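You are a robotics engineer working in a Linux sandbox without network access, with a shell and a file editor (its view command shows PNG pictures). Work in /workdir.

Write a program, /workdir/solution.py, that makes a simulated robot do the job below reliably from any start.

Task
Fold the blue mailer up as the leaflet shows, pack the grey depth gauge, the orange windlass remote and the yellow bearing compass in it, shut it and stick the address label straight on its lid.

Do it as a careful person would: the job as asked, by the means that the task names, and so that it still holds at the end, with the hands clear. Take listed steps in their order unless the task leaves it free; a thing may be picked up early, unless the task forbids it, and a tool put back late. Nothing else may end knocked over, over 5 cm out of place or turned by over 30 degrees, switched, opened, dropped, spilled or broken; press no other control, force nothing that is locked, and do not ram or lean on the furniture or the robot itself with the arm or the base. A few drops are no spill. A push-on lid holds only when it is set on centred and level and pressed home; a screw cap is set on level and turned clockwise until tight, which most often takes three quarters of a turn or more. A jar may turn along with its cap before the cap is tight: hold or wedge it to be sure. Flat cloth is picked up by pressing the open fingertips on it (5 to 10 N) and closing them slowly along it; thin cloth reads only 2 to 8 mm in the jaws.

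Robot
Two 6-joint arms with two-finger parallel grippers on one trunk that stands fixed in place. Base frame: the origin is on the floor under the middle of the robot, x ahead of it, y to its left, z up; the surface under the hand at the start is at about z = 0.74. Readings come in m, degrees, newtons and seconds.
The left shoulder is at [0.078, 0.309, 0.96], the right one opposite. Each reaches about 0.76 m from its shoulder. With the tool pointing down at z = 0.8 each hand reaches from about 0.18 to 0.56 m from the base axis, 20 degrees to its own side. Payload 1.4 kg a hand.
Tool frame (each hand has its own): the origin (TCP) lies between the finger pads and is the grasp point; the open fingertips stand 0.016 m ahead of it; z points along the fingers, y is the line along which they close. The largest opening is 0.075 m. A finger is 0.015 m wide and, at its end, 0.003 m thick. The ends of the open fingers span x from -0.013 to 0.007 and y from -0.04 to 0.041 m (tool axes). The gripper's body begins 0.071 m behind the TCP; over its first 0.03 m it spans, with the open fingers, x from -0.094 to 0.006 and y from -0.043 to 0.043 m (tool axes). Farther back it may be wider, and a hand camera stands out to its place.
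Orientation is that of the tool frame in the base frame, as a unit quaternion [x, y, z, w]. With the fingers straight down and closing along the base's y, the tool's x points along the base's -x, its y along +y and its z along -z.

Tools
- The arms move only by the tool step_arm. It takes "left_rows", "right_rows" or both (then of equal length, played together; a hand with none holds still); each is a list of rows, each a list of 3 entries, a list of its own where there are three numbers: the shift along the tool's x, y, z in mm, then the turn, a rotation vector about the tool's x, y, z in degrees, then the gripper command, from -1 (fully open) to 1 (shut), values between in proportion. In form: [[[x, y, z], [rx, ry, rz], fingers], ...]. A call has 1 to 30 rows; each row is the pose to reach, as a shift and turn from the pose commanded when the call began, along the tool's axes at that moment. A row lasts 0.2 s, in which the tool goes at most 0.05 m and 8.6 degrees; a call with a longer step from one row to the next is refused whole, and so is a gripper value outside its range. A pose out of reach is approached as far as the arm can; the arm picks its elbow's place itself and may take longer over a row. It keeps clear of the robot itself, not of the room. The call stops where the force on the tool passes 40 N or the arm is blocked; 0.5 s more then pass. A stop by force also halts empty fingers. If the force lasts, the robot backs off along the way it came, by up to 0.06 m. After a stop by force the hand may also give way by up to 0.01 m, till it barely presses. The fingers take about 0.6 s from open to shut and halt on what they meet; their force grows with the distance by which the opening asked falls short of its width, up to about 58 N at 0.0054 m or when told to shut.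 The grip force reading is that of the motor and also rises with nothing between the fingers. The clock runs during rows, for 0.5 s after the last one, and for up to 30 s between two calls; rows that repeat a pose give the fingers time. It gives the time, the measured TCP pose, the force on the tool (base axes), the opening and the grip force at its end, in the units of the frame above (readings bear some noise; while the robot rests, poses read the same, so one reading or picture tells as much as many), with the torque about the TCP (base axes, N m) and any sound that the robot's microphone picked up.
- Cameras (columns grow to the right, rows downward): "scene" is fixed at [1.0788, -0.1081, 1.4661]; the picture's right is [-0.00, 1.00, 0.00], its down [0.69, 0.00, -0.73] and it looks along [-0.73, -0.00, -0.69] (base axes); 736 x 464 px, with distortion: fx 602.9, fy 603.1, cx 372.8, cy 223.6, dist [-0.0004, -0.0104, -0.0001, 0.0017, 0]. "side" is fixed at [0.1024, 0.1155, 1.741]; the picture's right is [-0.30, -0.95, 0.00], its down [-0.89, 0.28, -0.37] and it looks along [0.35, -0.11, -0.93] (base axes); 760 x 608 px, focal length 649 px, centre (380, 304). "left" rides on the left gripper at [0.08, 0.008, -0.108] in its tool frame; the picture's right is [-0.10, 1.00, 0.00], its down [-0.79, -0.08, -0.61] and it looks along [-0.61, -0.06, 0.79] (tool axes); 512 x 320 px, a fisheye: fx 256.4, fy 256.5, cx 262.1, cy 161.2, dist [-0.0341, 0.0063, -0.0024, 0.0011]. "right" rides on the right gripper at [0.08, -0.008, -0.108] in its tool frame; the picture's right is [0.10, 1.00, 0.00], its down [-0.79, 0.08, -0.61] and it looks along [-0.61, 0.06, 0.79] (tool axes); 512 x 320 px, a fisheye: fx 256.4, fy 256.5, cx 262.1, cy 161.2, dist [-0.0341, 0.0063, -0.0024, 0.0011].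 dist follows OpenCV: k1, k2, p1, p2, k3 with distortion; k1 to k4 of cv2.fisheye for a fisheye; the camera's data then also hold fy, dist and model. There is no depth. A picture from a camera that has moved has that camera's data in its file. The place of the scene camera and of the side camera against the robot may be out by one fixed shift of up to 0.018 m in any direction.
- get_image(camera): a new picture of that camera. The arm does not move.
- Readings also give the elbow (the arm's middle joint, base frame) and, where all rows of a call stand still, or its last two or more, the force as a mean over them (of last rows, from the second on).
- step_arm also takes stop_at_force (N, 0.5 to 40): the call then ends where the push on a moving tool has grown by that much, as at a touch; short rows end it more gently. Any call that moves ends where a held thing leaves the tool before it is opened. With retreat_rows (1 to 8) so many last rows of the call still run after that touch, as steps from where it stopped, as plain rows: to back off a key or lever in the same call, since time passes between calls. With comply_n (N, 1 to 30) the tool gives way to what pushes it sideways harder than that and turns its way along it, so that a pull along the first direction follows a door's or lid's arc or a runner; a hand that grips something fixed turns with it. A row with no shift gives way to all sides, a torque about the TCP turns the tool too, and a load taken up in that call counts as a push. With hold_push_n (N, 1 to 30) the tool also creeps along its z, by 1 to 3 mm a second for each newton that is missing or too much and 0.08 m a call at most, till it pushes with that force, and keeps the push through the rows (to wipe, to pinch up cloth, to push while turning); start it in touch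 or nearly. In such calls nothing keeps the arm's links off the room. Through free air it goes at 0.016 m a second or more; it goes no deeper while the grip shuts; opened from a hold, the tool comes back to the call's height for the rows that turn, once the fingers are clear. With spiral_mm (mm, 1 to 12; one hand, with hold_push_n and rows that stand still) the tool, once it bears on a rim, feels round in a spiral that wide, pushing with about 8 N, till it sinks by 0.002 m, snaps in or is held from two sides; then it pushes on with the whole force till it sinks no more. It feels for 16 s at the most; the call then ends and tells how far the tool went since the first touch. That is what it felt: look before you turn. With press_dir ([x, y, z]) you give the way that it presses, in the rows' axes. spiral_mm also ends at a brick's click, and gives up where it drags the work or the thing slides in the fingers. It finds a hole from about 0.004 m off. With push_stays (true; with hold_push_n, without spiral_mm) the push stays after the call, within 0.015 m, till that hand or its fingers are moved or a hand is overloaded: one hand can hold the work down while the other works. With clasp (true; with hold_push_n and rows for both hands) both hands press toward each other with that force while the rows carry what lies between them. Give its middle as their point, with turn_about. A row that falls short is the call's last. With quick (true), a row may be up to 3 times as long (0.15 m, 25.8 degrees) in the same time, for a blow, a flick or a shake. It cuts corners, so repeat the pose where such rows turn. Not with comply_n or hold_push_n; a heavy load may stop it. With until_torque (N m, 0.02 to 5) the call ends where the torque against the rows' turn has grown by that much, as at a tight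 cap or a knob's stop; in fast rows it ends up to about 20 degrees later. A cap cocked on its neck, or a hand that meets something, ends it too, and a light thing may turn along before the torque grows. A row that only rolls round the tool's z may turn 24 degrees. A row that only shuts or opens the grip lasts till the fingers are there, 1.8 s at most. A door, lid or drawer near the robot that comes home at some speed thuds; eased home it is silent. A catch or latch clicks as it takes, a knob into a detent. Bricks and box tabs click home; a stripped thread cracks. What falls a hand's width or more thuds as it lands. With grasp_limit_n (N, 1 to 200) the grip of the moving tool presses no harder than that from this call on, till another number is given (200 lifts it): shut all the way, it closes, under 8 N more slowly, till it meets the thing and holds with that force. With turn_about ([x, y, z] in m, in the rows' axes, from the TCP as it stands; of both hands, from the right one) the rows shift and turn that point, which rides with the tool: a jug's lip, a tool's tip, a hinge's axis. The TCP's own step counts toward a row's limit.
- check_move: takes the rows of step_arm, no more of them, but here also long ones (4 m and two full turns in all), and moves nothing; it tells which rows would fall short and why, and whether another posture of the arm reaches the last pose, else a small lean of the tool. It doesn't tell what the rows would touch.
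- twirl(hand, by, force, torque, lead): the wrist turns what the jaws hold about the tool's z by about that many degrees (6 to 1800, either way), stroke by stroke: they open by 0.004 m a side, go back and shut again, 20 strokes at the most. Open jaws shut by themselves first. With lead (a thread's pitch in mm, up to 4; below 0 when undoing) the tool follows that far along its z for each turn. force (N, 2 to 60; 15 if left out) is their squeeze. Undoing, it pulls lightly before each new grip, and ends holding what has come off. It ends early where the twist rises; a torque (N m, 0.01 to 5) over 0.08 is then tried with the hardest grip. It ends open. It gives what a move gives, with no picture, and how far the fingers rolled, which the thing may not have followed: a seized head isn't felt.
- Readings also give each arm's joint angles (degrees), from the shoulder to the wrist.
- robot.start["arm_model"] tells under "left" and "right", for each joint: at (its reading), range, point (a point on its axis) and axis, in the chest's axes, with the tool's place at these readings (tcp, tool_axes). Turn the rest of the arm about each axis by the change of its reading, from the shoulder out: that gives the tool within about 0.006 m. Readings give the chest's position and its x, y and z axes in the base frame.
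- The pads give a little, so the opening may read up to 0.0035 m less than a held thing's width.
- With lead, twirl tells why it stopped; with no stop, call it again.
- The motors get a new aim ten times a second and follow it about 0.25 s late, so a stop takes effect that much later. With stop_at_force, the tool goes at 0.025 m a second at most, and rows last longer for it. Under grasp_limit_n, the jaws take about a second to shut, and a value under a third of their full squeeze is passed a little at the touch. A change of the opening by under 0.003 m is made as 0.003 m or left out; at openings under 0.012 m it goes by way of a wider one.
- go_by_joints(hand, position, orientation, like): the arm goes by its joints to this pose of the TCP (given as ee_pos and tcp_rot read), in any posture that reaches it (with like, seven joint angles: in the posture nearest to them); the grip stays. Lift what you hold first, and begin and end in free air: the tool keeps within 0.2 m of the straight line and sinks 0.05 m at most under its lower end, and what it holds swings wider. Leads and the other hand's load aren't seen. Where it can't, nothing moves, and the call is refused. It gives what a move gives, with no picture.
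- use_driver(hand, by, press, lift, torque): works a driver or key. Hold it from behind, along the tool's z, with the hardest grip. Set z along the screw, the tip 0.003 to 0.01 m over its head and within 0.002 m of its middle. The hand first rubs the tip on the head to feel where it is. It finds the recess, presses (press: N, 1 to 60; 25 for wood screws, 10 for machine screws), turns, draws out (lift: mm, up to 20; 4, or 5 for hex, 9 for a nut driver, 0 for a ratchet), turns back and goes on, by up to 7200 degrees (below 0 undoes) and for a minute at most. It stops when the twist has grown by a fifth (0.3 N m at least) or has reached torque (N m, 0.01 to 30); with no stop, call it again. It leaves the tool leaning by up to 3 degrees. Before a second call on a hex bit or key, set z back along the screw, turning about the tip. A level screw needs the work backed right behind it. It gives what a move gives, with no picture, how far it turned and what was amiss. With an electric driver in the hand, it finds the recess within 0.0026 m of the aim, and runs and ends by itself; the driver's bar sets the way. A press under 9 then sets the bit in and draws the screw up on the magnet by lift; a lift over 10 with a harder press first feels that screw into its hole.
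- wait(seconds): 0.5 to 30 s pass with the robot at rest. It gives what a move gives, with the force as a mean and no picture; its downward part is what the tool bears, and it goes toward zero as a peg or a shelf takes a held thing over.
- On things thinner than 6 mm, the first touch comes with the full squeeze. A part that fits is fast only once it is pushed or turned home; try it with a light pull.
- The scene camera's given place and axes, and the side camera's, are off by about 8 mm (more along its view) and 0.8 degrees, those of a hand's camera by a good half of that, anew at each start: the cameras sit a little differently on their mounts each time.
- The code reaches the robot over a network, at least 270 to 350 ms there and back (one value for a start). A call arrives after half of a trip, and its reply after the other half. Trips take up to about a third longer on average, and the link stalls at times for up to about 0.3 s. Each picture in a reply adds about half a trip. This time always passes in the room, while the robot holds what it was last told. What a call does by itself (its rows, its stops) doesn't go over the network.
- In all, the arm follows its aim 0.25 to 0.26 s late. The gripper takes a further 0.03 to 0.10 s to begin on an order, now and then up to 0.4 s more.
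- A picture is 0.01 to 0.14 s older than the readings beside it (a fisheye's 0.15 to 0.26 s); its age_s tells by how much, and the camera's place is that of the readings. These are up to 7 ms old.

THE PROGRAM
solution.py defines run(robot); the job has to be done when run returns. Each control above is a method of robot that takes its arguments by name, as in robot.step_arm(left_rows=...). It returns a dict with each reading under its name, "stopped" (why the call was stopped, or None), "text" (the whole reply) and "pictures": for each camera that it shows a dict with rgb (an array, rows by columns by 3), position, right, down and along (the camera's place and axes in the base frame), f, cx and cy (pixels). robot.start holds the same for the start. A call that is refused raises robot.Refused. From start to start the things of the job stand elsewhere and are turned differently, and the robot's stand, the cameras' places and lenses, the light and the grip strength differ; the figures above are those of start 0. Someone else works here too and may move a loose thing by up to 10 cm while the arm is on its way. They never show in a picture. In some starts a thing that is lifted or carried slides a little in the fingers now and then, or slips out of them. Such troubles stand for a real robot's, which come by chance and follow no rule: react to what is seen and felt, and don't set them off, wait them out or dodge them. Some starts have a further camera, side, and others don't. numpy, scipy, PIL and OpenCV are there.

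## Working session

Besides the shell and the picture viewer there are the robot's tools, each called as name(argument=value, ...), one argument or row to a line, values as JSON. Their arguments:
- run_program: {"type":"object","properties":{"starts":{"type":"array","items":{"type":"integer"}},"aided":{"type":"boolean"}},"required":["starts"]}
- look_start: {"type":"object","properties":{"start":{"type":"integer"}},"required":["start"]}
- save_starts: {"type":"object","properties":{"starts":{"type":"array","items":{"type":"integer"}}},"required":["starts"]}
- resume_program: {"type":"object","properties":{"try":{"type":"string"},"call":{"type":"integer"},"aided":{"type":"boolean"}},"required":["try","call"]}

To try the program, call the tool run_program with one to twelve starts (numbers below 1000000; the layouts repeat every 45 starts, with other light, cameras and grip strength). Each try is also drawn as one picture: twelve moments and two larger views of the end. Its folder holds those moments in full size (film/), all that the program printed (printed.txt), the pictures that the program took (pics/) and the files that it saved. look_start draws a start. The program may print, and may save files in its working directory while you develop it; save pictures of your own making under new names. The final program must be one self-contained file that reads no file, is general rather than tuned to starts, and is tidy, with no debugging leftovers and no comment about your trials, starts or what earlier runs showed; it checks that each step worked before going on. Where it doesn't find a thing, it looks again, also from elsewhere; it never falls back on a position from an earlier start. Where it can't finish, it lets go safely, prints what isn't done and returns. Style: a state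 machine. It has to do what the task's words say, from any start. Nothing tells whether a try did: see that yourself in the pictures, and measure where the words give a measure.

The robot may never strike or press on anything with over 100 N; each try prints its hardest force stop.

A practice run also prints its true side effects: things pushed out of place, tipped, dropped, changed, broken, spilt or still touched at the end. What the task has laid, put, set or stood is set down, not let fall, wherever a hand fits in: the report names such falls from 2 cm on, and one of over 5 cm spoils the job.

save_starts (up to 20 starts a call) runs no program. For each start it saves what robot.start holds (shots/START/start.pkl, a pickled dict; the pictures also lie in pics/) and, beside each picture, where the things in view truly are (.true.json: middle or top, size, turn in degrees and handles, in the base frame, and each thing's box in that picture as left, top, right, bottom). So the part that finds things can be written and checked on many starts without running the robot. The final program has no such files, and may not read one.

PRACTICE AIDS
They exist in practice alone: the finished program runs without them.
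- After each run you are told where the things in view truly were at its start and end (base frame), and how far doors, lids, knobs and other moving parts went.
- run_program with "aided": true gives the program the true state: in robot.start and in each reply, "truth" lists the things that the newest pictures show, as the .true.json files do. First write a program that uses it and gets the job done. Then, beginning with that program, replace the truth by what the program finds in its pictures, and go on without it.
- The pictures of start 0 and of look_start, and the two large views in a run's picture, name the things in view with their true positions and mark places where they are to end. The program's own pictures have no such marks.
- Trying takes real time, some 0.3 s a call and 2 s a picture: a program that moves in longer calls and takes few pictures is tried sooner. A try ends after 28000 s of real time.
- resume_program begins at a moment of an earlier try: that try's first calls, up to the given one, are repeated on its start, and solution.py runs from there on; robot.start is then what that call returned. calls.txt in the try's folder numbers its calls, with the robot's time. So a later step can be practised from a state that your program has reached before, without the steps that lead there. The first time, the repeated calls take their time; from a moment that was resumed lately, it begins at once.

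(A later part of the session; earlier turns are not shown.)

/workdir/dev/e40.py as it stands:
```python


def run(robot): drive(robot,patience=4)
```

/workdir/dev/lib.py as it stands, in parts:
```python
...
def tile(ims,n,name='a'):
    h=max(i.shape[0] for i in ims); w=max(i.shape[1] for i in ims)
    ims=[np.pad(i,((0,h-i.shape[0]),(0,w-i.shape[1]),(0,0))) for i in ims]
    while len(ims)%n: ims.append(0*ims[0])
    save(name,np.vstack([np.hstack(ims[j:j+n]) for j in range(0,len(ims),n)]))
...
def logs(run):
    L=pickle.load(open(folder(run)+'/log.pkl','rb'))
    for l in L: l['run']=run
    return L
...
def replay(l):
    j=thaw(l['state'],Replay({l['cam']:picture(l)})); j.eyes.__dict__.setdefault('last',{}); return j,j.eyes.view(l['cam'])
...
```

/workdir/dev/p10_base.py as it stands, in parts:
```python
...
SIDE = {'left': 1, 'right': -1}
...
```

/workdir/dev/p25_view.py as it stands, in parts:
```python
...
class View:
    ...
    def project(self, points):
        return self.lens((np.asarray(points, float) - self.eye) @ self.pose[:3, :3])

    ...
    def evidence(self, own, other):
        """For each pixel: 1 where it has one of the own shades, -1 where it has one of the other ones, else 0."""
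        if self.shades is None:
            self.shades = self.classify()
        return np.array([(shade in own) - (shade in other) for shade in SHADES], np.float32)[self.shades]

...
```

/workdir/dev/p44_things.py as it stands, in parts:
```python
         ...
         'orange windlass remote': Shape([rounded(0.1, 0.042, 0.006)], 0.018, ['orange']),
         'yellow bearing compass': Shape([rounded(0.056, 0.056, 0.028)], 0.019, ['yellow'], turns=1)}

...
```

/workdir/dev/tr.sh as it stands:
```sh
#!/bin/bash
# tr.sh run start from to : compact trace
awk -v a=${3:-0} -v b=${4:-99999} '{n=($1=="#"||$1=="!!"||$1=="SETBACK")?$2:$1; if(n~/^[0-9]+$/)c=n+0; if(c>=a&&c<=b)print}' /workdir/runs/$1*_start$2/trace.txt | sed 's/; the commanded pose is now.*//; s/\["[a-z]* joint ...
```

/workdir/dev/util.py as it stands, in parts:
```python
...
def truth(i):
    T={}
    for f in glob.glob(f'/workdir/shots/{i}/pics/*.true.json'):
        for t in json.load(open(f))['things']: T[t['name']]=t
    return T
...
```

```bash
cd /workdir/dev; ./tr.sh 062 26 | grep -v 'look.*| $\|^ choose [01]' | sed 's/^\(# [0-9]* [a-z ]*\) t[0-9]* cpu[0-9]*.*/\1/' | head -90; ./tr.sh 062 19 | grep '!!'
```

```text
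# 0 survey
# 31 find the things
 37 sight board True 0.55 (0.533 0.278 -6) -
 37 sight label True 0.63 (0.514 -0.309 -17) [0.518, -0.309, 0.815] yaw -107 tilt 0
 37 sight gauge True 0.49 (0.619 0.271 79) [0.621, 0.272, 0.758] yaw -98 tilt 0
 37 sight remote False 0.34 [0.531, 0.28, 0.758] yaw -91 tilt 0
 SETBACK 37 the orange windlass remote is not to be seen find_things
# 44 find the things
 50 sight board True 0.70 (0.533 0.277 -5) -
 50 sight label True 0.61 (0.513 -0.310 -17) [0.518, -0.309, 0.815] yaw -107 tilt 0
 50 sight gauge True 0.78 (0.618 0.269 82) [0.621, 0.272, 0.758] yaw -98 tilt 0
 50 sight remote True 0.54 (0.528 0.278 88) [0.531, 0.28, 0.758] yaw -91 tilt 0
 50 sight compass True 0.67 (0.448 0.286 0) [0.447, 0.287, 0.758] yaw -95 tilt 0
# 50 crease the flaps
 61 held Rinner=38.4 r op 61.2 lag 1.1 F [-0. -2. 16.]
# 64 crease the flaps
 75 held RbkE=38.5 r op 50.9 lag 1.7 F [-0. -1. 16.]
# 78 crease the flaps
 106 held RbkE=148.0 l op 40.3 lag 4.1 F [ 0. 0. 15.] r op 0.0 lag 1.3 F [-1. -1. 0.]
# 110 crease the flaps
 125 held LbkE=37.0 l op 53.2 lag 3.9 F [-1. 1. 17.]
# 128 crease the flaps
 154 held LbkE=147.6 l op 0.0 lag 1.3 F [-0. 0. 0.] r op 39.9 lag 3.2 F [ 0. -1. 14.]
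# 158 crease the flaps
# 172 crease the flaps
 185 held Linner=33.1 l op 64.2 lag 2.7 F [-1. 1. 16.]
# 190 crease the flaps
# 190 lift the back
 207 grasp r 0.0
 SETBACK 207 the fingers hold nothing lift_back/crank_over/grasp/grasp
# 218 lift the back
 239 grasp r 1.9
 242 held bk=56.3 l op 40.3 lag 3.4 F [ 0. 1. 16.] r op 1.9 lag 1.1 F [ 2. -0. 2.]
# 246 lift the back
 266 grasp r 0.0
 SETBACK 266 the fingers hold nothing lift_back/crank_over/grasp/grasp
# 277 lift the back
 295 grasp r 2.3
 298 held bk=77.1 l op 40.3 lag 5.6 F [-0. 0. 15.] r op 2.3 lag 1.8 F [1. 0. 4.]
# 302 lift the back
# 302 fold the front
# 320 fold the front
# 334 fold the front
# 351 fold the front
 362 held fr=41.1 r op 63.5 lag 1.8 F [-2. 0. 16.]
# 365 fold the front
 370 look ls q0.70 (0.391 -0.022 -10) | fr 17/20
 393 held fr=145.9 LfrE=-22.4 RfrE=-22.4 l op 40.3 lag 4.3 F [-0. -0. 20.] r op 0.0 lag 3.6 F [-6. 2. 8.]
 397 look rs q0.83 (0.391 -0.021 -9) fr=88 LfrE=-9 RfrE=-14? | RfrE -14/-10
# 399 fold the front
# 399 fold the ears
 choose -0.2 l [-0.112, 0.032, -112.218, 0.393] [1.2 2. 2. 1.9 2. 0.6 0.6 2.1] help -0.2 [0.04, -0.16, -104.2, 28.13] 6s
 station 1.2 (0.385 -0.063 5) r 2s
 406 grasp r 2.3
 slide True (0.385 -0.063 5) -> (0.386 -0.061 5)
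 430 grasp r 2.3
 433 held RfrE=147.0 l op 40.3 lag 2.2 F [ 1. 0. 17.] r op 2.3 lag 1.9 F [ 0. -0. -0.]
 437 look rs q0.80 (0.386 -0.060 4) RfrE=87? | RfrE 85/88
# 439 fold the ears
 station 0.9 (0.386 -0.046 -12) l 2s
 452 grasp r 2.3
 slide True (0.386 -0.046 -12) -> (0.385 -0.044 -12)
 475 grasp l 2.3
 478 held LfrE=146.8 l op 2.3 lag 2.4 F [ 1. -1. -1.] r op 40.3 lag 3.7 F [ 0. -0. 14.]
 482 look ls q0.76 (0.385 -0.043 -12) LfrE=85? | LfrE 85/87
 484 look lsl q0.67 (0.385 -0.044 -12) LfrE=87? | LfrE 85/87
# 486 fold the ears
# 486 lock the first wall
 504 grasp r 2.3
 509 look ls q0.76 (0.386 -0.045 -12) | RbkE 89/96 bk 92/36
 512 look ls q0.71 (0.386 -0.044 -12) | RbkE 89/96
 520 held Louter=86.1 Ltop=13.5 Linner=41.6 l op 74.9 lag 5.0 F [1. 1. 1.] r op 2.3 lag 0.8 F [-0. 0. 7.]
 !! 539 row 4 (left hand): the held thing left the tool
 SETBACK 540 the tabs of the left wall did not click lock_first_wall/roll_in
 SETBACK 548 the mailer is not where it was recover/look/look
 !! 78 None ["left hand out of reach, approached as far as the arm can: row 5 (row 5: the arm would meet the robot's body; short by 0.005 m and 5.0 degrees)", "
```

```bash
cd /workdir/dev; for s in 14 3 26; do echo == $s; W=200 ./tr.sh 062 $s | sed -n '/fold the front/,/fold the ears/p' | grep 'choose\|held\|SETB\|look.*fr=' | grep -v 'rsr' | cut -c1-150; done; sed -n '345,352p' ../runs/062_start3/calls.txt | cut -c1-250
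```

```text
== 14
 choose 0.9 r [-0.085, -0.122, 0.606, 34.011] 1s
 272 look rs q0.78 (0.383 -0.038 14) fr=0 | 
 choose 0.9 r [-0.085, -0.098, 0.675, 34.45] 1s
 289 look rs q0.80 (0.382 -0.038 13) fr=5 | 
 choose 0.9 r [-0.085, -0.354, -0.058, 33.983] 1s
 301 held fr=35.5 r op 63.8 lag 1.8 F [-1. -0. 18.]
 304 look rs q0.78 (0.383 -0.038 14) fr=16 | 
 choose 0.9 r [-0.069, 0.018, 67.962, 15.648, -20.868, 88.386, 8.574, -25.921] help 1.6 [0.03, 0.14, 64.96, 10.7] 2s
 340 held fr=30.7 LfrE=-0.2 RfrE=0.0 l op 39.9 lag 7.8 F [ 1. 2. 21.] r op 0.0 lag 26.2 F [-2. -9. 2.]
 344 look rs q0.75 (0.447 -0.011 36) fr=23 LfrE=-0 RfrE=-1? | RfrE -14/-0
 choose 1.7 r [-0.024, 0.019, 82.52, 41.237, -32.842, 81.52, 41.419, -33.115] help 1.8 [0.04, 0.03, -28.3, -8.37] 2s
 SETBACK 375 row 1 (right hand): the force on the tool passed its limit at 40 N
 383 look rs q0.77 (0.462 -0.008 40) fr=37 LfrE=-1 RfrE=-1? | 
 385 look rs q0.74 (0.462 -0.007 40) fr=36 LfrE=-0? RfrE=-1? | 
 choose 1.7 r [-0.004, 0.019, -80.621, -41.871, -20.283, -81.671, -42.091, -20.196] help 1.8 [0.02, 0.15, -95.4, -35.92] 2s
 423 held fr=71.9 LfrE=0.1 RfrE=-0.0 l op 39.9 lag 6.2 F [ 1. -0. 19.] r op 0.0 lag 23.8 F [-2. -3. -2.]
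 427 look rs q0.76 (0.486 0.011 50) fr=41 LfrE=-1 RfrE=-1? | RfrE -14/-0
 choose 1.5 r [-0.05, 0.02, -100.765, -38.964, 2.698, -102.405, -38.701, 2.779] help 1.5 [0.03, 0.05, -44.58, -3.93] 2s
 460 held fr=151.4 LfrE=-45.9 RfrE=-45.9 l op 39.9 lag 5.3 F [-1. 2. 20.] r op 0.0 lag 6.7 F [-5. -5. 10.]
 464 look rs q0.75 (0.488 0.011 50) fr=91 LfrE=-14? RfrE=-24 | LfrE -14/-24
== 3
 choose 0.8 r [0.054, -0.891, 11.119, 31.0] 1s
 313 look rs q0.79 (0.361 -0.061 28) fr=1 | 
 choose 0.8 r [0.05, -0.922, 10.935, 31.0] 1s
 326 held fr=30.4 r op 62.6 lag 1.7 F [-1. -1. 18.]
 329 look rs q0.82 (0.360 -0.061 28) fr=13 | 
 choose 0.8 r [-0.067, 0.016, 81.887, 19.926, -28.002, 52.257, -30.843, -20.754] help 1.2 [0.05, 0.04, 0.51, -6.02] 2s
 SETBACK 350 row 1 (right hand): the force on the tool passed its limit at 42 N
 359 look ls q0.82 (0.370 -0.055 30) fr=13 LfrE=-1? RfrE=-0 | 
 361 look rs q0.81 (0.369 -0.056 30) fr=13 LfrE=1? RfrE=-1 | 
 choose 0.8 r [-0.075, 0.017, 86.28, 22.784, -10.315, 86.313, 18.841, 0.001] help 1.7 [0.03, 0.15, -101.71, -40.0] 2s
 390 held fr=25.4 LfrE=1.3 RfrE=0.0 l op 39.8 lag 10.7 F [-0. 4. 24.] r op 0.0 lag 14.2 F [ 0. -9. 0.]
 394 look rs q0.76 (0.427 -0.015 53) fr=12 LfrE=1? RfrE=0? | RfrE -14/-0 LfrE -14/1
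 choose 0.9 r [0.009, 0.016, -87.929, -25.119, -10.699, -71.493, -28.582, -7.646] help 1.5 [0.03, 0.05, -39.29, -1.88] 2s
 438 held fr=143.8 LfrE=-20.6 RfrE=-20.6 l op 39.8 lag 5.3 F [ 1. -0. 22.] r op 0.0 lag 9.1 F [-2. -3. 7.]
 442 look rs q0.79 (0.433 -0.008 54) fr=87 LfrE=-12 RfrE=-10? | RfrE -14/-9 LfrE -12/-9
== 26
 choose 0.9 r [-0.085, 0.287, -5.643, 38.778] 1s
 320 look rs q0.82 (0.393 -0.022 -9) fr=4 | 
 choose 0.9 r [-0.085, 0.804, -5.946, 38.809] 1s
 334 look rs q0.86 (0.392 -0.023 -9) fr=4 | 
 choose 0.9 r [-0.085, 0.055, -6.014, 38.808] 1s
 351 look rs q0.83 (0.390 -0.022 -10) fr=5 | 
 choose 0.9 r [-0.085, 0.385, -5.869, 38.772] 1s
 362 held fr=41.1 r op 63.5 lag 1.8 F [-2. 0. 16.]
 365 look rs q0.80 (0.389 -0.023 -10) fr=18 | 
 choose 0.8 r [0.083, 0.017, 87.211, 16.423, -29.332, 83.975, 30.151, -28.927] help 1.5 [0.03, 0.15, -100.9, -33.8] 3s
 393 held fr=145.9 LfrE=-22.4 RfrE=-22.4 l op 40.3 lag 4.3 F [-0. -0. 20.] r op 0.0 lag 3.6 F [-6. 2. 8.]
 397 look rs q0.83 (0.391 -0.021 -9) fr=88 LfrE=-9 RfrE=-14? | RfrE -14/-10
345 693.4 s step_arm
346 694.5 s step_arm
347 695.5 s step_arm
348 696.6 s step_arm
349 698.0 s step_arm
350 698.9 s step_arm
351 701.0 s step_arm
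352 703.0 s step_arm
```

```bash
cd /workdir/dev; export OMP_NUM_THREADS=1 OPENBLAS_NUM_THREADS=1; cat > t37.py <<'EOF'
from lib import *
PAL=np.array([(190,145,105),(60,160,90),(60,90,200),(0,200,200),(255,100,0),(255,255,0),(140,140,140),(30,30,30),(255,255,255),(255,0,255)],np.uint8)
ims=[]
for run,ns,name in (('062_start26',(37,),'orange windlass remote'),('062_start3',(657,683),'orange windlass remote')):
    L=logs(run)
    for n in ns:
        for l in [l for l in L if n-(5 if n<60 else 1)<=l['n']<=n][:3]:
            j,v=replay(l); t=truth(int(run.split('start')[1]))[name if n!=683 else 'yellow bearing compass']['centre']
            c=v.project(np.array(t)).round().astype(int); v.evidence((),()); r=50 if l['cam'] not in SIDE else 100
            for im in (v.rgb,PAL[v.shades]):
                im=np.pad(im,((200,200),(200,200),(0,0))); c=c.clip(-90,v.size+90); ims.append(cv2.resize(im[c[1]+200-r:c[1]+200+r,c[0]+200-r:c[0]+200+r],(240,240),interpolation=cv2.INTER_NEAREST))
tile(ims,6)
EOF
python3 t37.py
```

```text
Traceback (most recent call last):
  File "/workdir/dev/t37.py", line 8, in <module>
    j,v=replay(l); t=truth(int(run.split('start')[1]))[name if n!=683 else 'yellow bearing compass']['centre']
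        ~~~~~~^^^
  File "/workdir/dev/lib.py", line 40, in replay
    j=thaw(l['state'],Replay({l['cam']:picture(l)})); j.eyes.__dict__.setdefault('last',{}); return j,j.eyes.view(l['cam'])
                                       ~~~~~~~^^^
  File "/workdir/dev/lib.py", line 38, in picture
    def picture(l): return l.get('pic') or loadpic(glob.glob('%s/pics/%03d_%s.png'%(folder(l['run']),l['n'],l['cam']))[0])
                                                   ~~~~~~~~~~~~~~~~~~~~~~~~~~~~~~~~~~~~~~~~~~~~~~~~~~~~~~~~~~~~~~~~~~~^^^
IndexError: list index out of range
```

View /workdir/v/a.png

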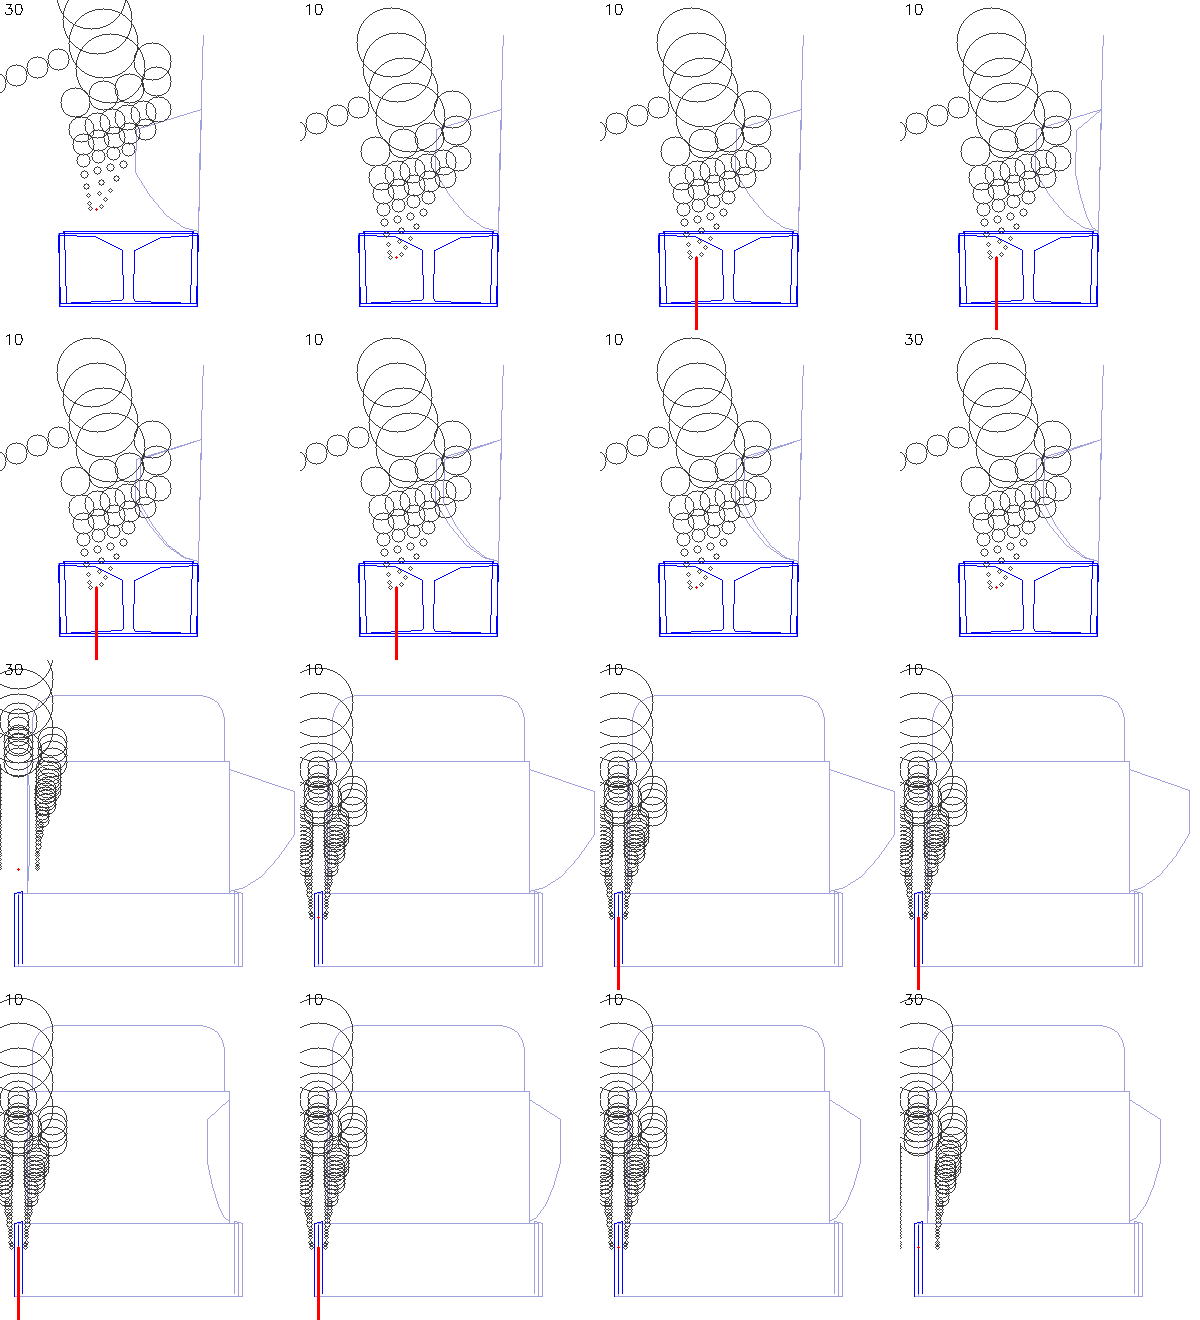

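```bash
cd /workdir/dev; ls -la; wc -l p*.py x_dev.py e40.py lib.py; ls /workdir/runs | tail -8; ls /workdir/runs/062_start3 | head; ls /workdir/runs/062_start3/pics | head; ls /workdir/runs/062_start3/pics | wc -l
```

```text
total 400
drwxr-xr-x  5 agent agent  4096 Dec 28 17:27 .
drwxr-xr-x 10 agent agent  4096 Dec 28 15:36 ..
drwxr-xr-x  2 agent agent  4096 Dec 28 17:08 dry
-rw-r--r--  1 agent agent  2976 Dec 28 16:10 dry.py
-rw-r--r--  1 agent agent  5001 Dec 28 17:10 dry_all.txt
-rw-r--r--  1 agent agent    42 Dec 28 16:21 e40.py
-rw-r--r--  1 agent agent   277 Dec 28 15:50 ed.py
-rw-r--r--  1 agent agent 33910 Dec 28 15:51 hyp.pkl
-rw-r--r--  1 agent agent   688 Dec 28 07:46 last.py
-rw-r--r--  1 agent agent  1072 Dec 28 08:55 lay.py
-rw-r--r--  1 agent agent  3049 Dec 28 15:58 lib.py
-rwxr-xr-x  1 agent agent   116 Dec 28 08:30 mk.sh
-rw-r--r--  1 agent agent   865 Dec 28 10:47 mont.py
drwxr-xr-x  2 agent agent  4096 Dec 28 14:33 old
drwxr-xr-x  2 agent agent  4096 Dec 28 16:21 old2
-rw-r--r--  1 agent agent  6481 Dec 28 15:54 p10_base.py
-rw-r--r--  1 agent agent  2806 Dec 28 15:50 p15_body.py
-rw-r--r--  1 agent agent  3488 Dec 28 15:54 p20_model.py
-rw-r--r--  1 agent agent  5097 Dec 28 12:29 p25_view.py
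-rw-r--r--  1 agent agent 12545 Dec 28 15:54 p30_fit.py
-rw-r--r--  1 agent agent 11075 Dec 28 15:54 p40_arm.py
-rw-r--r--  1 agent agent  7964 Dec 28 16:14 p42_room.py
-rw-r--r--  1 agent agent  5583 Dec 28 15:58 p44_things.py
-rw-r--r--  1 agent agent  6253 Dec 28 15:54 p45_eyes.py
-rw-r--r--  1 agent agent 13221 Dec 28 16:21 p50_work.py
-rw-r--r--  1 agent agent 15950 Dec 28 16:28 p55_flap.py
-rw-r--r--  1 agent agent  5451 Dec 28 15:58 p56_lid.py
-rw-r--r--  1 agent agent  3990 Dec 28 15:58 p57_pack.py
-rw-r--r--  1 agent agent  3118 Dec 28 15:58 p58_label.py
-rw-r--r--  1 agent agent 18009 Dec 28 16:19 p60_hands.py
-rw-r--r--  1 agent agent 18915 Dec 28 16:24 p70_job.py
-rwxr-xr-x  1 agent agent    63 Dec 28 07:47 pr.sh
-rw-r--r--  1 agent agent 75781 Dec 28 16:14 prof.out
-rw-r--r--  1 agent agent   199 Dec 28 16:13 prof.py
-rw-r--r--  1 agent agent   713 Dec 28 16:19 t36.py
-rw-r--r--  1 agent agent   888 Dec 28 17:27 t37.py
-rw-r--r--  1 agent agent  1222 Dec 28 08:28 t_cal.py
-rw-r--r--  1 agent agent 17640 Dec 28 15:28 things.pkl
-rwxr-xr-x  1 agent agent   389 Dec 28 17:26 tr.sh
-rw-r--r--  1 agent agent  1403 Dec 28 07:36 util.py
-rw-r--r--  1 agent agent  2447 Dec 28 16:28 wet.py
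-rw-r--r--  1 agent agent  7092 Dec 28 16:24 x_dev.py
-rw-r--r--  1 agent agent   720 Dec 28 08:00 zoom.py
   185 p10_base.py
    58 p15_body.py
    82 p20_model.py
    99 p25_view.py
   228 p30_fit.py
   227 p40_arm.py
   152 p42_room.py
    96 p44_things.py
   116 p45_eyes.py
   243 p50_work.py
   276 p55_flap.py
    89 p56_lid.py
    73 p57_pack.py
    58 p58_label.py
   341 p60_hands.py
   372 p70_job.py
     5 prof.py
   105 x_dev.py
     3 e40.py
    48 lib.py
  2856 total
061_start14
061_start19
061_start26
061_start3
062_start14
062_start19
062_start26
062_start3
calls.txt
cp.pkl
film
film.png
log.pkl
pics
printed.txt
solution.py
trace.txt
000_left.json
000_left.png
000_right.json
000_right.png
000_scene.json
000_scene.png
000_side.json
000_side.png
001_scene.json
001_scene.png
576
```

```bash
cd /workdir/dev; cat p10_base.py p15_body.py p20_model.py
```

```text
import copy
import math
import re

import cv2
import numpy as np
from scipy.optimize import least_squares
from scipy.spatial.transform import Rotation


# ---------------------------------------------------------------- rigid motions
# Most of these also take stacks of vectors, angles or frames.

X, Y, Z = np.eye(3)


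def vector(*parts):
    return np.stack(np.broadcast_arrays(*parts), -1).astype(float)


def scaled(v, factor):
    return v * np.asarray(factor, float)[..., None]


def size(v):
    return np.sqrt(np.einsum('...i,...i', v, v))


def unit(v):
    return scaled(v, 1 / np.maximum(size(v), 1e-12))


def cross(a, b):
    a, b = np.asarray(a, float), np.asarray(b, float)
    return a[..., [1, 2, 0]] * b[..., [2, 0, 1]] - a[..., [2, 0, 1]] * b[..., [1, 2, 0]]


def turn(axis, degrees):
    """Rotation matrix about an axis."""
    skew = cross(np.eye(3), unit(axis)[..., None, :])
    angle = np.radians(degrees)[..., None, None]
    return np.eye(3) + np.sin(angle) * skew + (1 - np.cos(angle)) * (skew @ skew)


def frame(rotation=np.eye(3), position=(0, 0, 0)):
    m = np.zeros(np.broadcast_shapes(np.shape(rotation)[:-2], np.shape(position)[:-1]) + (4, 4))
    m[..., :3, :3], m[..., :3, 3], m[..., 3, 3] = rotation, position, 1
    return m


def shift(x, y, z):
    return frame(position=vector(x, y, z))


def turned(m, v):
    """The vector v, turned as the frame or rotation m is."""
    return (m[..., :3, :3] @ np.asarray(v, float)[..., None])[..., 0]


def carry(m, points):
    """The points, moved by the frame m."""
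    return turned(m, points) + m[..., :3, 3]


def inverse(m):
    back = np.swapaxes(m[..., :3, :3], -1, -2)
    return frame(back, -turned(back, m[..., :3, 3]))


def hinge(point, axis, degrees):
    """A turn about the line through a point."""
    r = turn(axis, degrees)
    return frame(r, point - turned(r, point))


def yaw_of(m):
    return np.degrees(np.arctan2(m[..., 1, 0], m[..., 0, 0]))


def rotvec(rotation):
    return Rotation.from_matrix(rotation).as_rotvec()


def small_motion(six):
    """Frame from a shift and a rotation vector."""
    return frame(turn(six[3:6], np.degrees(size(six[3:6]))), six[:3])


def apart(a, b):
    """Distance (m) and angle (degrees) between two frames."""
    cosine = ((a[..., :3, :3] * b[..., :3, :3]).sum((-1, -2)) - 1) / 2
    return size(a[..., :3, 3] - b[..., :3, 3]), np.degrees(np.arccos(np.clip(cosine, -1, 1)))


def twist(point, axis):
    """Unit turn about a line as (shift of the origin, rotation vector)."""
    return np.concatenate(np.broadcast_arrays(cross(point, axis), axis), -1)


def free_twists(point, metres, degrees):
    """Six twists, one a column: shifts along and turns about the base's axes."""
    shifts = np.eye(3, 6) * np.broadcast_to(metres, 3)[:, None]
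    return np.vstack([shifts, scaled(twist(point, np.eye(3)), np.radians(degrees))]).T


def twisted(m, six):
    """The frame m after a small twist."""
    return frame(small_motion(six)[:3, :3] @ m[:3, :3], m[:3, 3] + six[:3] + cross(six[3:], m[:3, 3]))


# ---------------------------------------------------------------- the arms

SIDE = {'left': 1, 'right': -1}
OTHER = {'left': 'right', 'right': 'left'}
UPPER_ARM, FOREARM, WRIST = 0.264, (0.245, 0.06), 0.074
TOOL = frame([[0, 0, 1], [0, 1, 0], [-1, 0, 0]], (0.1663, 0, -0.044))
LINKS = np.array([(0, 0, 0), (0.02, 0, 0), (0, 0, UPPER_ARM), (FOREARM[0], 0, FOREARM[1]), (WRIST, 0, 0), (0, 0, 0)])
JOINT_AXES = np.array([Z, Y, Y, Y, Z, X])
JOINT_LOW = np.array([-148, -88, -88, -88, -88, -118.0])
JOINT_HIGH = np.array([148, 118, 85, 88, 88, 118.0])
OPEN, TIP, CAMERA = 0.075, 0.0158, (0.08, 0, -0.108)


class Linkage:
    """The joints and links of one arm; stand is how far its shoulder is off its nominal place."""

    def __init__(self, hand, stand=np.eye(4)):
        self.shoulder = shift(0.06, 0.3 * SIDE[hand], 0.96) @ stand

    def frames(self, q):
        """Frames after each joint, and last that of the tool."""
        joints, frames = frame(turn(JOINT_AXES, q), LINKS), [self.shoulder]
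        for k in range(6):
            frames.append(frames[-1] @ joints[..., k, :, :])
        return np.stack(frames[1:] + [frames[-1] @ TOOL], -3)

    def tool(self, q):
        return self.frames(q)[..., 6, :, :]

    def solve(self, tool):
        """Joint angles for a tool pose, and how many degrees the arm keeps from being stretched out."""
        wrist = inverse(self.shoulder) @ tool @ inverse(TOOL)
        dx, dy, dz = np.moveaxis(wrist[..., :3, 3], -1, 0)
        yaw = np.arctan2(dy, dx)
        r = turn(Z, -np.degrees(yaw)) @ wrist[..., :3, :3]
        sway = np.arcsin(np.clip(r[..., 1, 0], -1, 1))
        pitch = (np.arctan2(-r[..., 2, 0], r[..., 0, 0]) + math.pi / 2) % (2 * math.pi) - math.pi / 2
        roll = np.arctan2(-r[..., 1, 2], r[..., 1, 1])
        out, up = np.hypot(dx, dy) - 0.02 - WRIST * np.cos(pitch), dz + WRIST * np.sin(pitch)
        forearm, span = math.hypot(*FOREARM), np.hypot(out, up)
        reach = UPPER_ARM + forearm
        d = np.clip(span, 0.05, reach - 1e-6)
        lift = np.arccos((UPPER_ARM ** 2 + d * d - forearm ** 2) / (2 * UPPER_ARM * d))
        bend = np.arccos((UPPER_ARM ** 2 + forearm ** 2 - d * d) / (2 * UPPER_ARM * forearm))
        shoulder = np.arctan2(out, up) - lift
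        elbow = math.pi / 2 - bend + math.atan2(FOREARM[1], FOREARM[0])
        return np.degrees(vector(yaw, shoulder, elbow, pitch - shoulder - elbow, sway, roll)), (reach - span) * 600


def joint_twists(frames):
    """[joint, twist] for the frames of a linkage."""
    return twist(frames[..., :6, :3, 3], turned(frames[..., :6, :, :], JOINT_AXES))


def joint_torques(frames, point, force):
    twists = joint_twists(frames)
    return (twists[..., :3] * force[..., None, :] + twists[..., 3:] * cross(point, force)[..., None, :]).sum(-1)


def joint_margin(q):
    return np.minimum(q - JOINT_LOW, JOINT_HIGH - q).min(-1)


def pose_of(hand, reading):
    return frame(Rotation.from_quat(reading[hand + '_tcp_rot']).as_matrix(), reading[hand + '_ee_pos'])


def leaning(yaw, about_x=0, about_y=0):
    """The tool's orientation: fingers down, turned about the vertical, then leant about its own x and y."""
    return turn(Z, yaw) @ np.diag([-1.0, 1, -1]) @ turn(X, about_x) @ turn(Y, about_y)


def tool_at(rotation, point, tool_point=(0, 0, TIP)):
    """The tool pose that puts a point of the tool at a place."""
    return frame(rotation, point - turned(rotation, tool_point))


# ---------------------------------------------------------------- the robot's shape, as balls (x, y, z, radius)

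def row_of_balls(a, b, radius, count):
    return [(*p, radius) for p in np.linspace(a, b, count)]


def finger_balls():
    """One finger in the tool frame, its inner face at y = 0."""
    balls = []
    for z, half in ((0.014, 0.002), (0.009, 0.0022), (0.002, 0.0026), (-0.007, 0.0032), (-0.018, 0.0045),
                    (-0.03, 0.007), (-0.044, 0.01), (-0.058, 0.012)):
        heel = -0.006 - (0.016 - z) if z > -0.04 else -0.075 if z > -0.05 else -0.094
        balls += row_of_balls((0.007 - half, half, z), (heel + 1.4 * half, half, z), half,
                              2 + int((0.007 - heel) / 0.022))
    return np.array(balls)


FINGER = finger_balls()
PALM = np.array(
    [(x, y, -0.083, 0.014) for x in (-0.082, -0.056, -0.032, -0.006) for y in (-0.031, 0, 0.031)]
    + row_of_balls((-0.044, 0, -0.105), (-0.044, 0, -0.175), 0.032, 4)
    + [(-0.083, 0, -0.102, 0.018), (0.088, 0, -0.117, 0.022)]
    + row_of_balls((0, 0, -0.125), (0.06, 0, -0.118), 0.01, 4))
SHUT_HAND = np.vstack([FINGER, FINGER * (1, -1, 1, 1), PALM])
JAW = np.r_[np.ones(len(FINGER)), -np.ones(len(FINGER)), np.zeros(len(PALM))]
ARM = ((1, np.array(row_of_balls((0, 0, 0), (0, 0, UPPER_ARM), 0.045, 6))),
       (2, np.array(row_of_balls((0.04, 0, 0.055), (0.21, 0, 0.06), 0.042, 5) + [(0.245, 0, 0.06, 0.048)])),
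       (3, np.array([(0.074, 0, 0.06, 0.04), (0.035, 0, 0.05, 0.036)])))
HAND = len(SHUT_HAND)
BASE = np.array([(0.0325, 0, 0.84), (0.1325, 0.43, 0.025)])


def moved_balls(m, balls):
    centres = balls[..., :3] @ np.swapaxes(m[..., :3, :3], -1, -2) + m[..., None, :3, 3]
    return np.concatenate([centres, np.broadcast_to(balls[..., 3:], centres.shape[:-1] + (1,))], -1)


def arm_balls(frames, opening):
    """The hand and the arm in the base frame; the fingers come first."""
    hand = SHUT_HAND + scaled(JAW, opening)[..., None] * (0, 0.5, 0, 0)
    return np.concatenate([moved_balls(frames[..., 6, :, :], hand)]
                          + [moved_balls(frames[..., k, :, :], balls) for k, balls in ARM], -2)


def ball_gap(a, b):
    """The least gap between two sets of balls."""
    a, b = a.astype(np.float32), np.swapaxes(b, -1, -2).astype(np.float32)
    squares = (a[..., :3] ** 2).sum(-1, keepdims=True) - 2 * a[..., :3] @ b[..., :3, :]
    squares += (b[..., :3, :] ** 2).sum(-2, keepdims=True)
    return ((np.sqrt(abs(squares)) - b[..., 3:, :]).min(-1) - a[..., 3]).min(-1)


def box_gaps(balls, middle, half):
    x, y, z = (abs(balls[..., k] - middle[k]) - half[k] for k in range(3))
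    outside = np.sqrt(np.maximum(x, 0) ** 2 + np.maximum(y, 0) ** 2 + np.maximum(z, 0) ** 2)
    return outside + np.minimum(np.maximum(np.maximum(x, y), z), 0) - balls[..., 3]


# ---------------------------------------------------------------- the mailer
# Its own frame lies on the table under the middle of the floor panel: u (x) points to the
# back wall, v (y) to the left. Outlines are in mm, for the flat blank.

TABLE = 0.74
CARD = 0.003


def on_table(spot):
    """The frame at (x, y, yaw) on the table."""
    spot = np.asarray(spot, float)
    return frame(turn(Z, spot[..., 2]), vector(spot[..., 0], spot[..., 1], TABLE))


def spot_of(place):
    return vector(place[0, 3], place[1, 3], yaw_of(place))


def mirrored(half):
    return list(half) + [(u, -v) for u, v in reversed(half)]


def mailer_panels():
    """name: (parent, point on the crease, crease axis, outline)"""
    tuck = [(248.4, 87.5), (286, 87.5), (294.4, 85.8), (301.6, 81), (306.3, 74), (308, 65.5)]
    panels = {
        'floor': (None, (0, 0), Z, mirrored([(-61.5, 103.3), (61.5, 103.3)])),
        'front': ('floor', (-61.5, 0), Y, mirrored([(-128.3, 100), (-61.5, 100)])),
        'back': ('floor', (61.5, 0), -Y, mirrored([(61.5, 100), (128.5, 100)])),
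        'lid': ('back', (128.5, 0), -Y, mirrored([(128.5, 92), (248.4, 92)])),
        'tuck': ('lid', (248.4, 0), -Y, mirrored(tuck)),
    }
    ear = [(65, 100), (65, 155), (67.5, 157.5), (111, 157.5), (124, 133), (126.3, 100)]
    wing = [(130, 92), (133.5, 105), (144, 121), (161, 136.5), (182, 150.5), (221, 150.5), (241, 92)]
    for name, s in SIDE.items():
        for part, parent, crease, outline in (
                ('front ear', 'front', 100, [(-u, v) for u, v in ear]),
                ('back ear', 'back', 100, ear),
                ('outer', 'floor', 103.3, [(-63, 103.3), (-63, 170.3), (63, 170.3), (63, 103.3)]),
                ('top', name + ' outer', 170.3, [(-59, 170.3), (-59, 177.1), (59, 177.1), (59, 170.3)]),
                ('inner', name + ' top', 177.1, [(-58.5, 177.1), (-56.5, 242.5), (56.5, 242.5), (58.5, 177.1)]),
                ('wing', 'lid', 92, wing)):
            panels[name + ' ' + part] = (parent, (0, s * crease), s * X, [(u, s * v) for u, v in outline])
    result = {}
    for name, (parent, point, axis, outline) in panels.items():
        outline = np.array(outline, float) / 1000
        if cv2.contourArea(outline.astype(np.float32), oriented=True) < 0:
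            outline = outline[::-1]
        result[name] = (parent, np.array([point[0] / 1000, point[1] / 1000, CARD / 2]), axis, outline)
    return result


PANELS = mailer_panels()
NAMES = list(PANELS)
CREASE_POINTS, CREASE_AXES = (np.array([panel[k] for panel in PANELS.values()]) for k in (1, 2))


class Mailer:
    """Where the mailer lies, how far each crease is folded (degrees) and with what share of its full moment it resists."""

    def __init__(self, place, folds=()):
        self.place = place
        self.folds = {name: 0.0 for name in NAMES[1:]} | dict(folds)
        self.efforts = dict.fromkeys(self.folds, 0.0)

    def folded(self, folds):
        return Mailer(self.place, self.folds | folds)

    def at(self, place):
        return Mailer(place, self.folds)

    def frames(self):
        """For each panel the frame that takes it from the flat blank to where it is."""
        frames = [self.place]
        for name, own in zip(NAMES[1:], hinge(CREASE_POINTS[1:], CREASE_AXES[1:], list(self.folds.values()))):
            frames.append(frames[NAMES.index(PANELS[name][0])] @ own)
        return np.array(frames)

    def panel(self, name):
        return self.frames()[NAMES.index(name)]
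```

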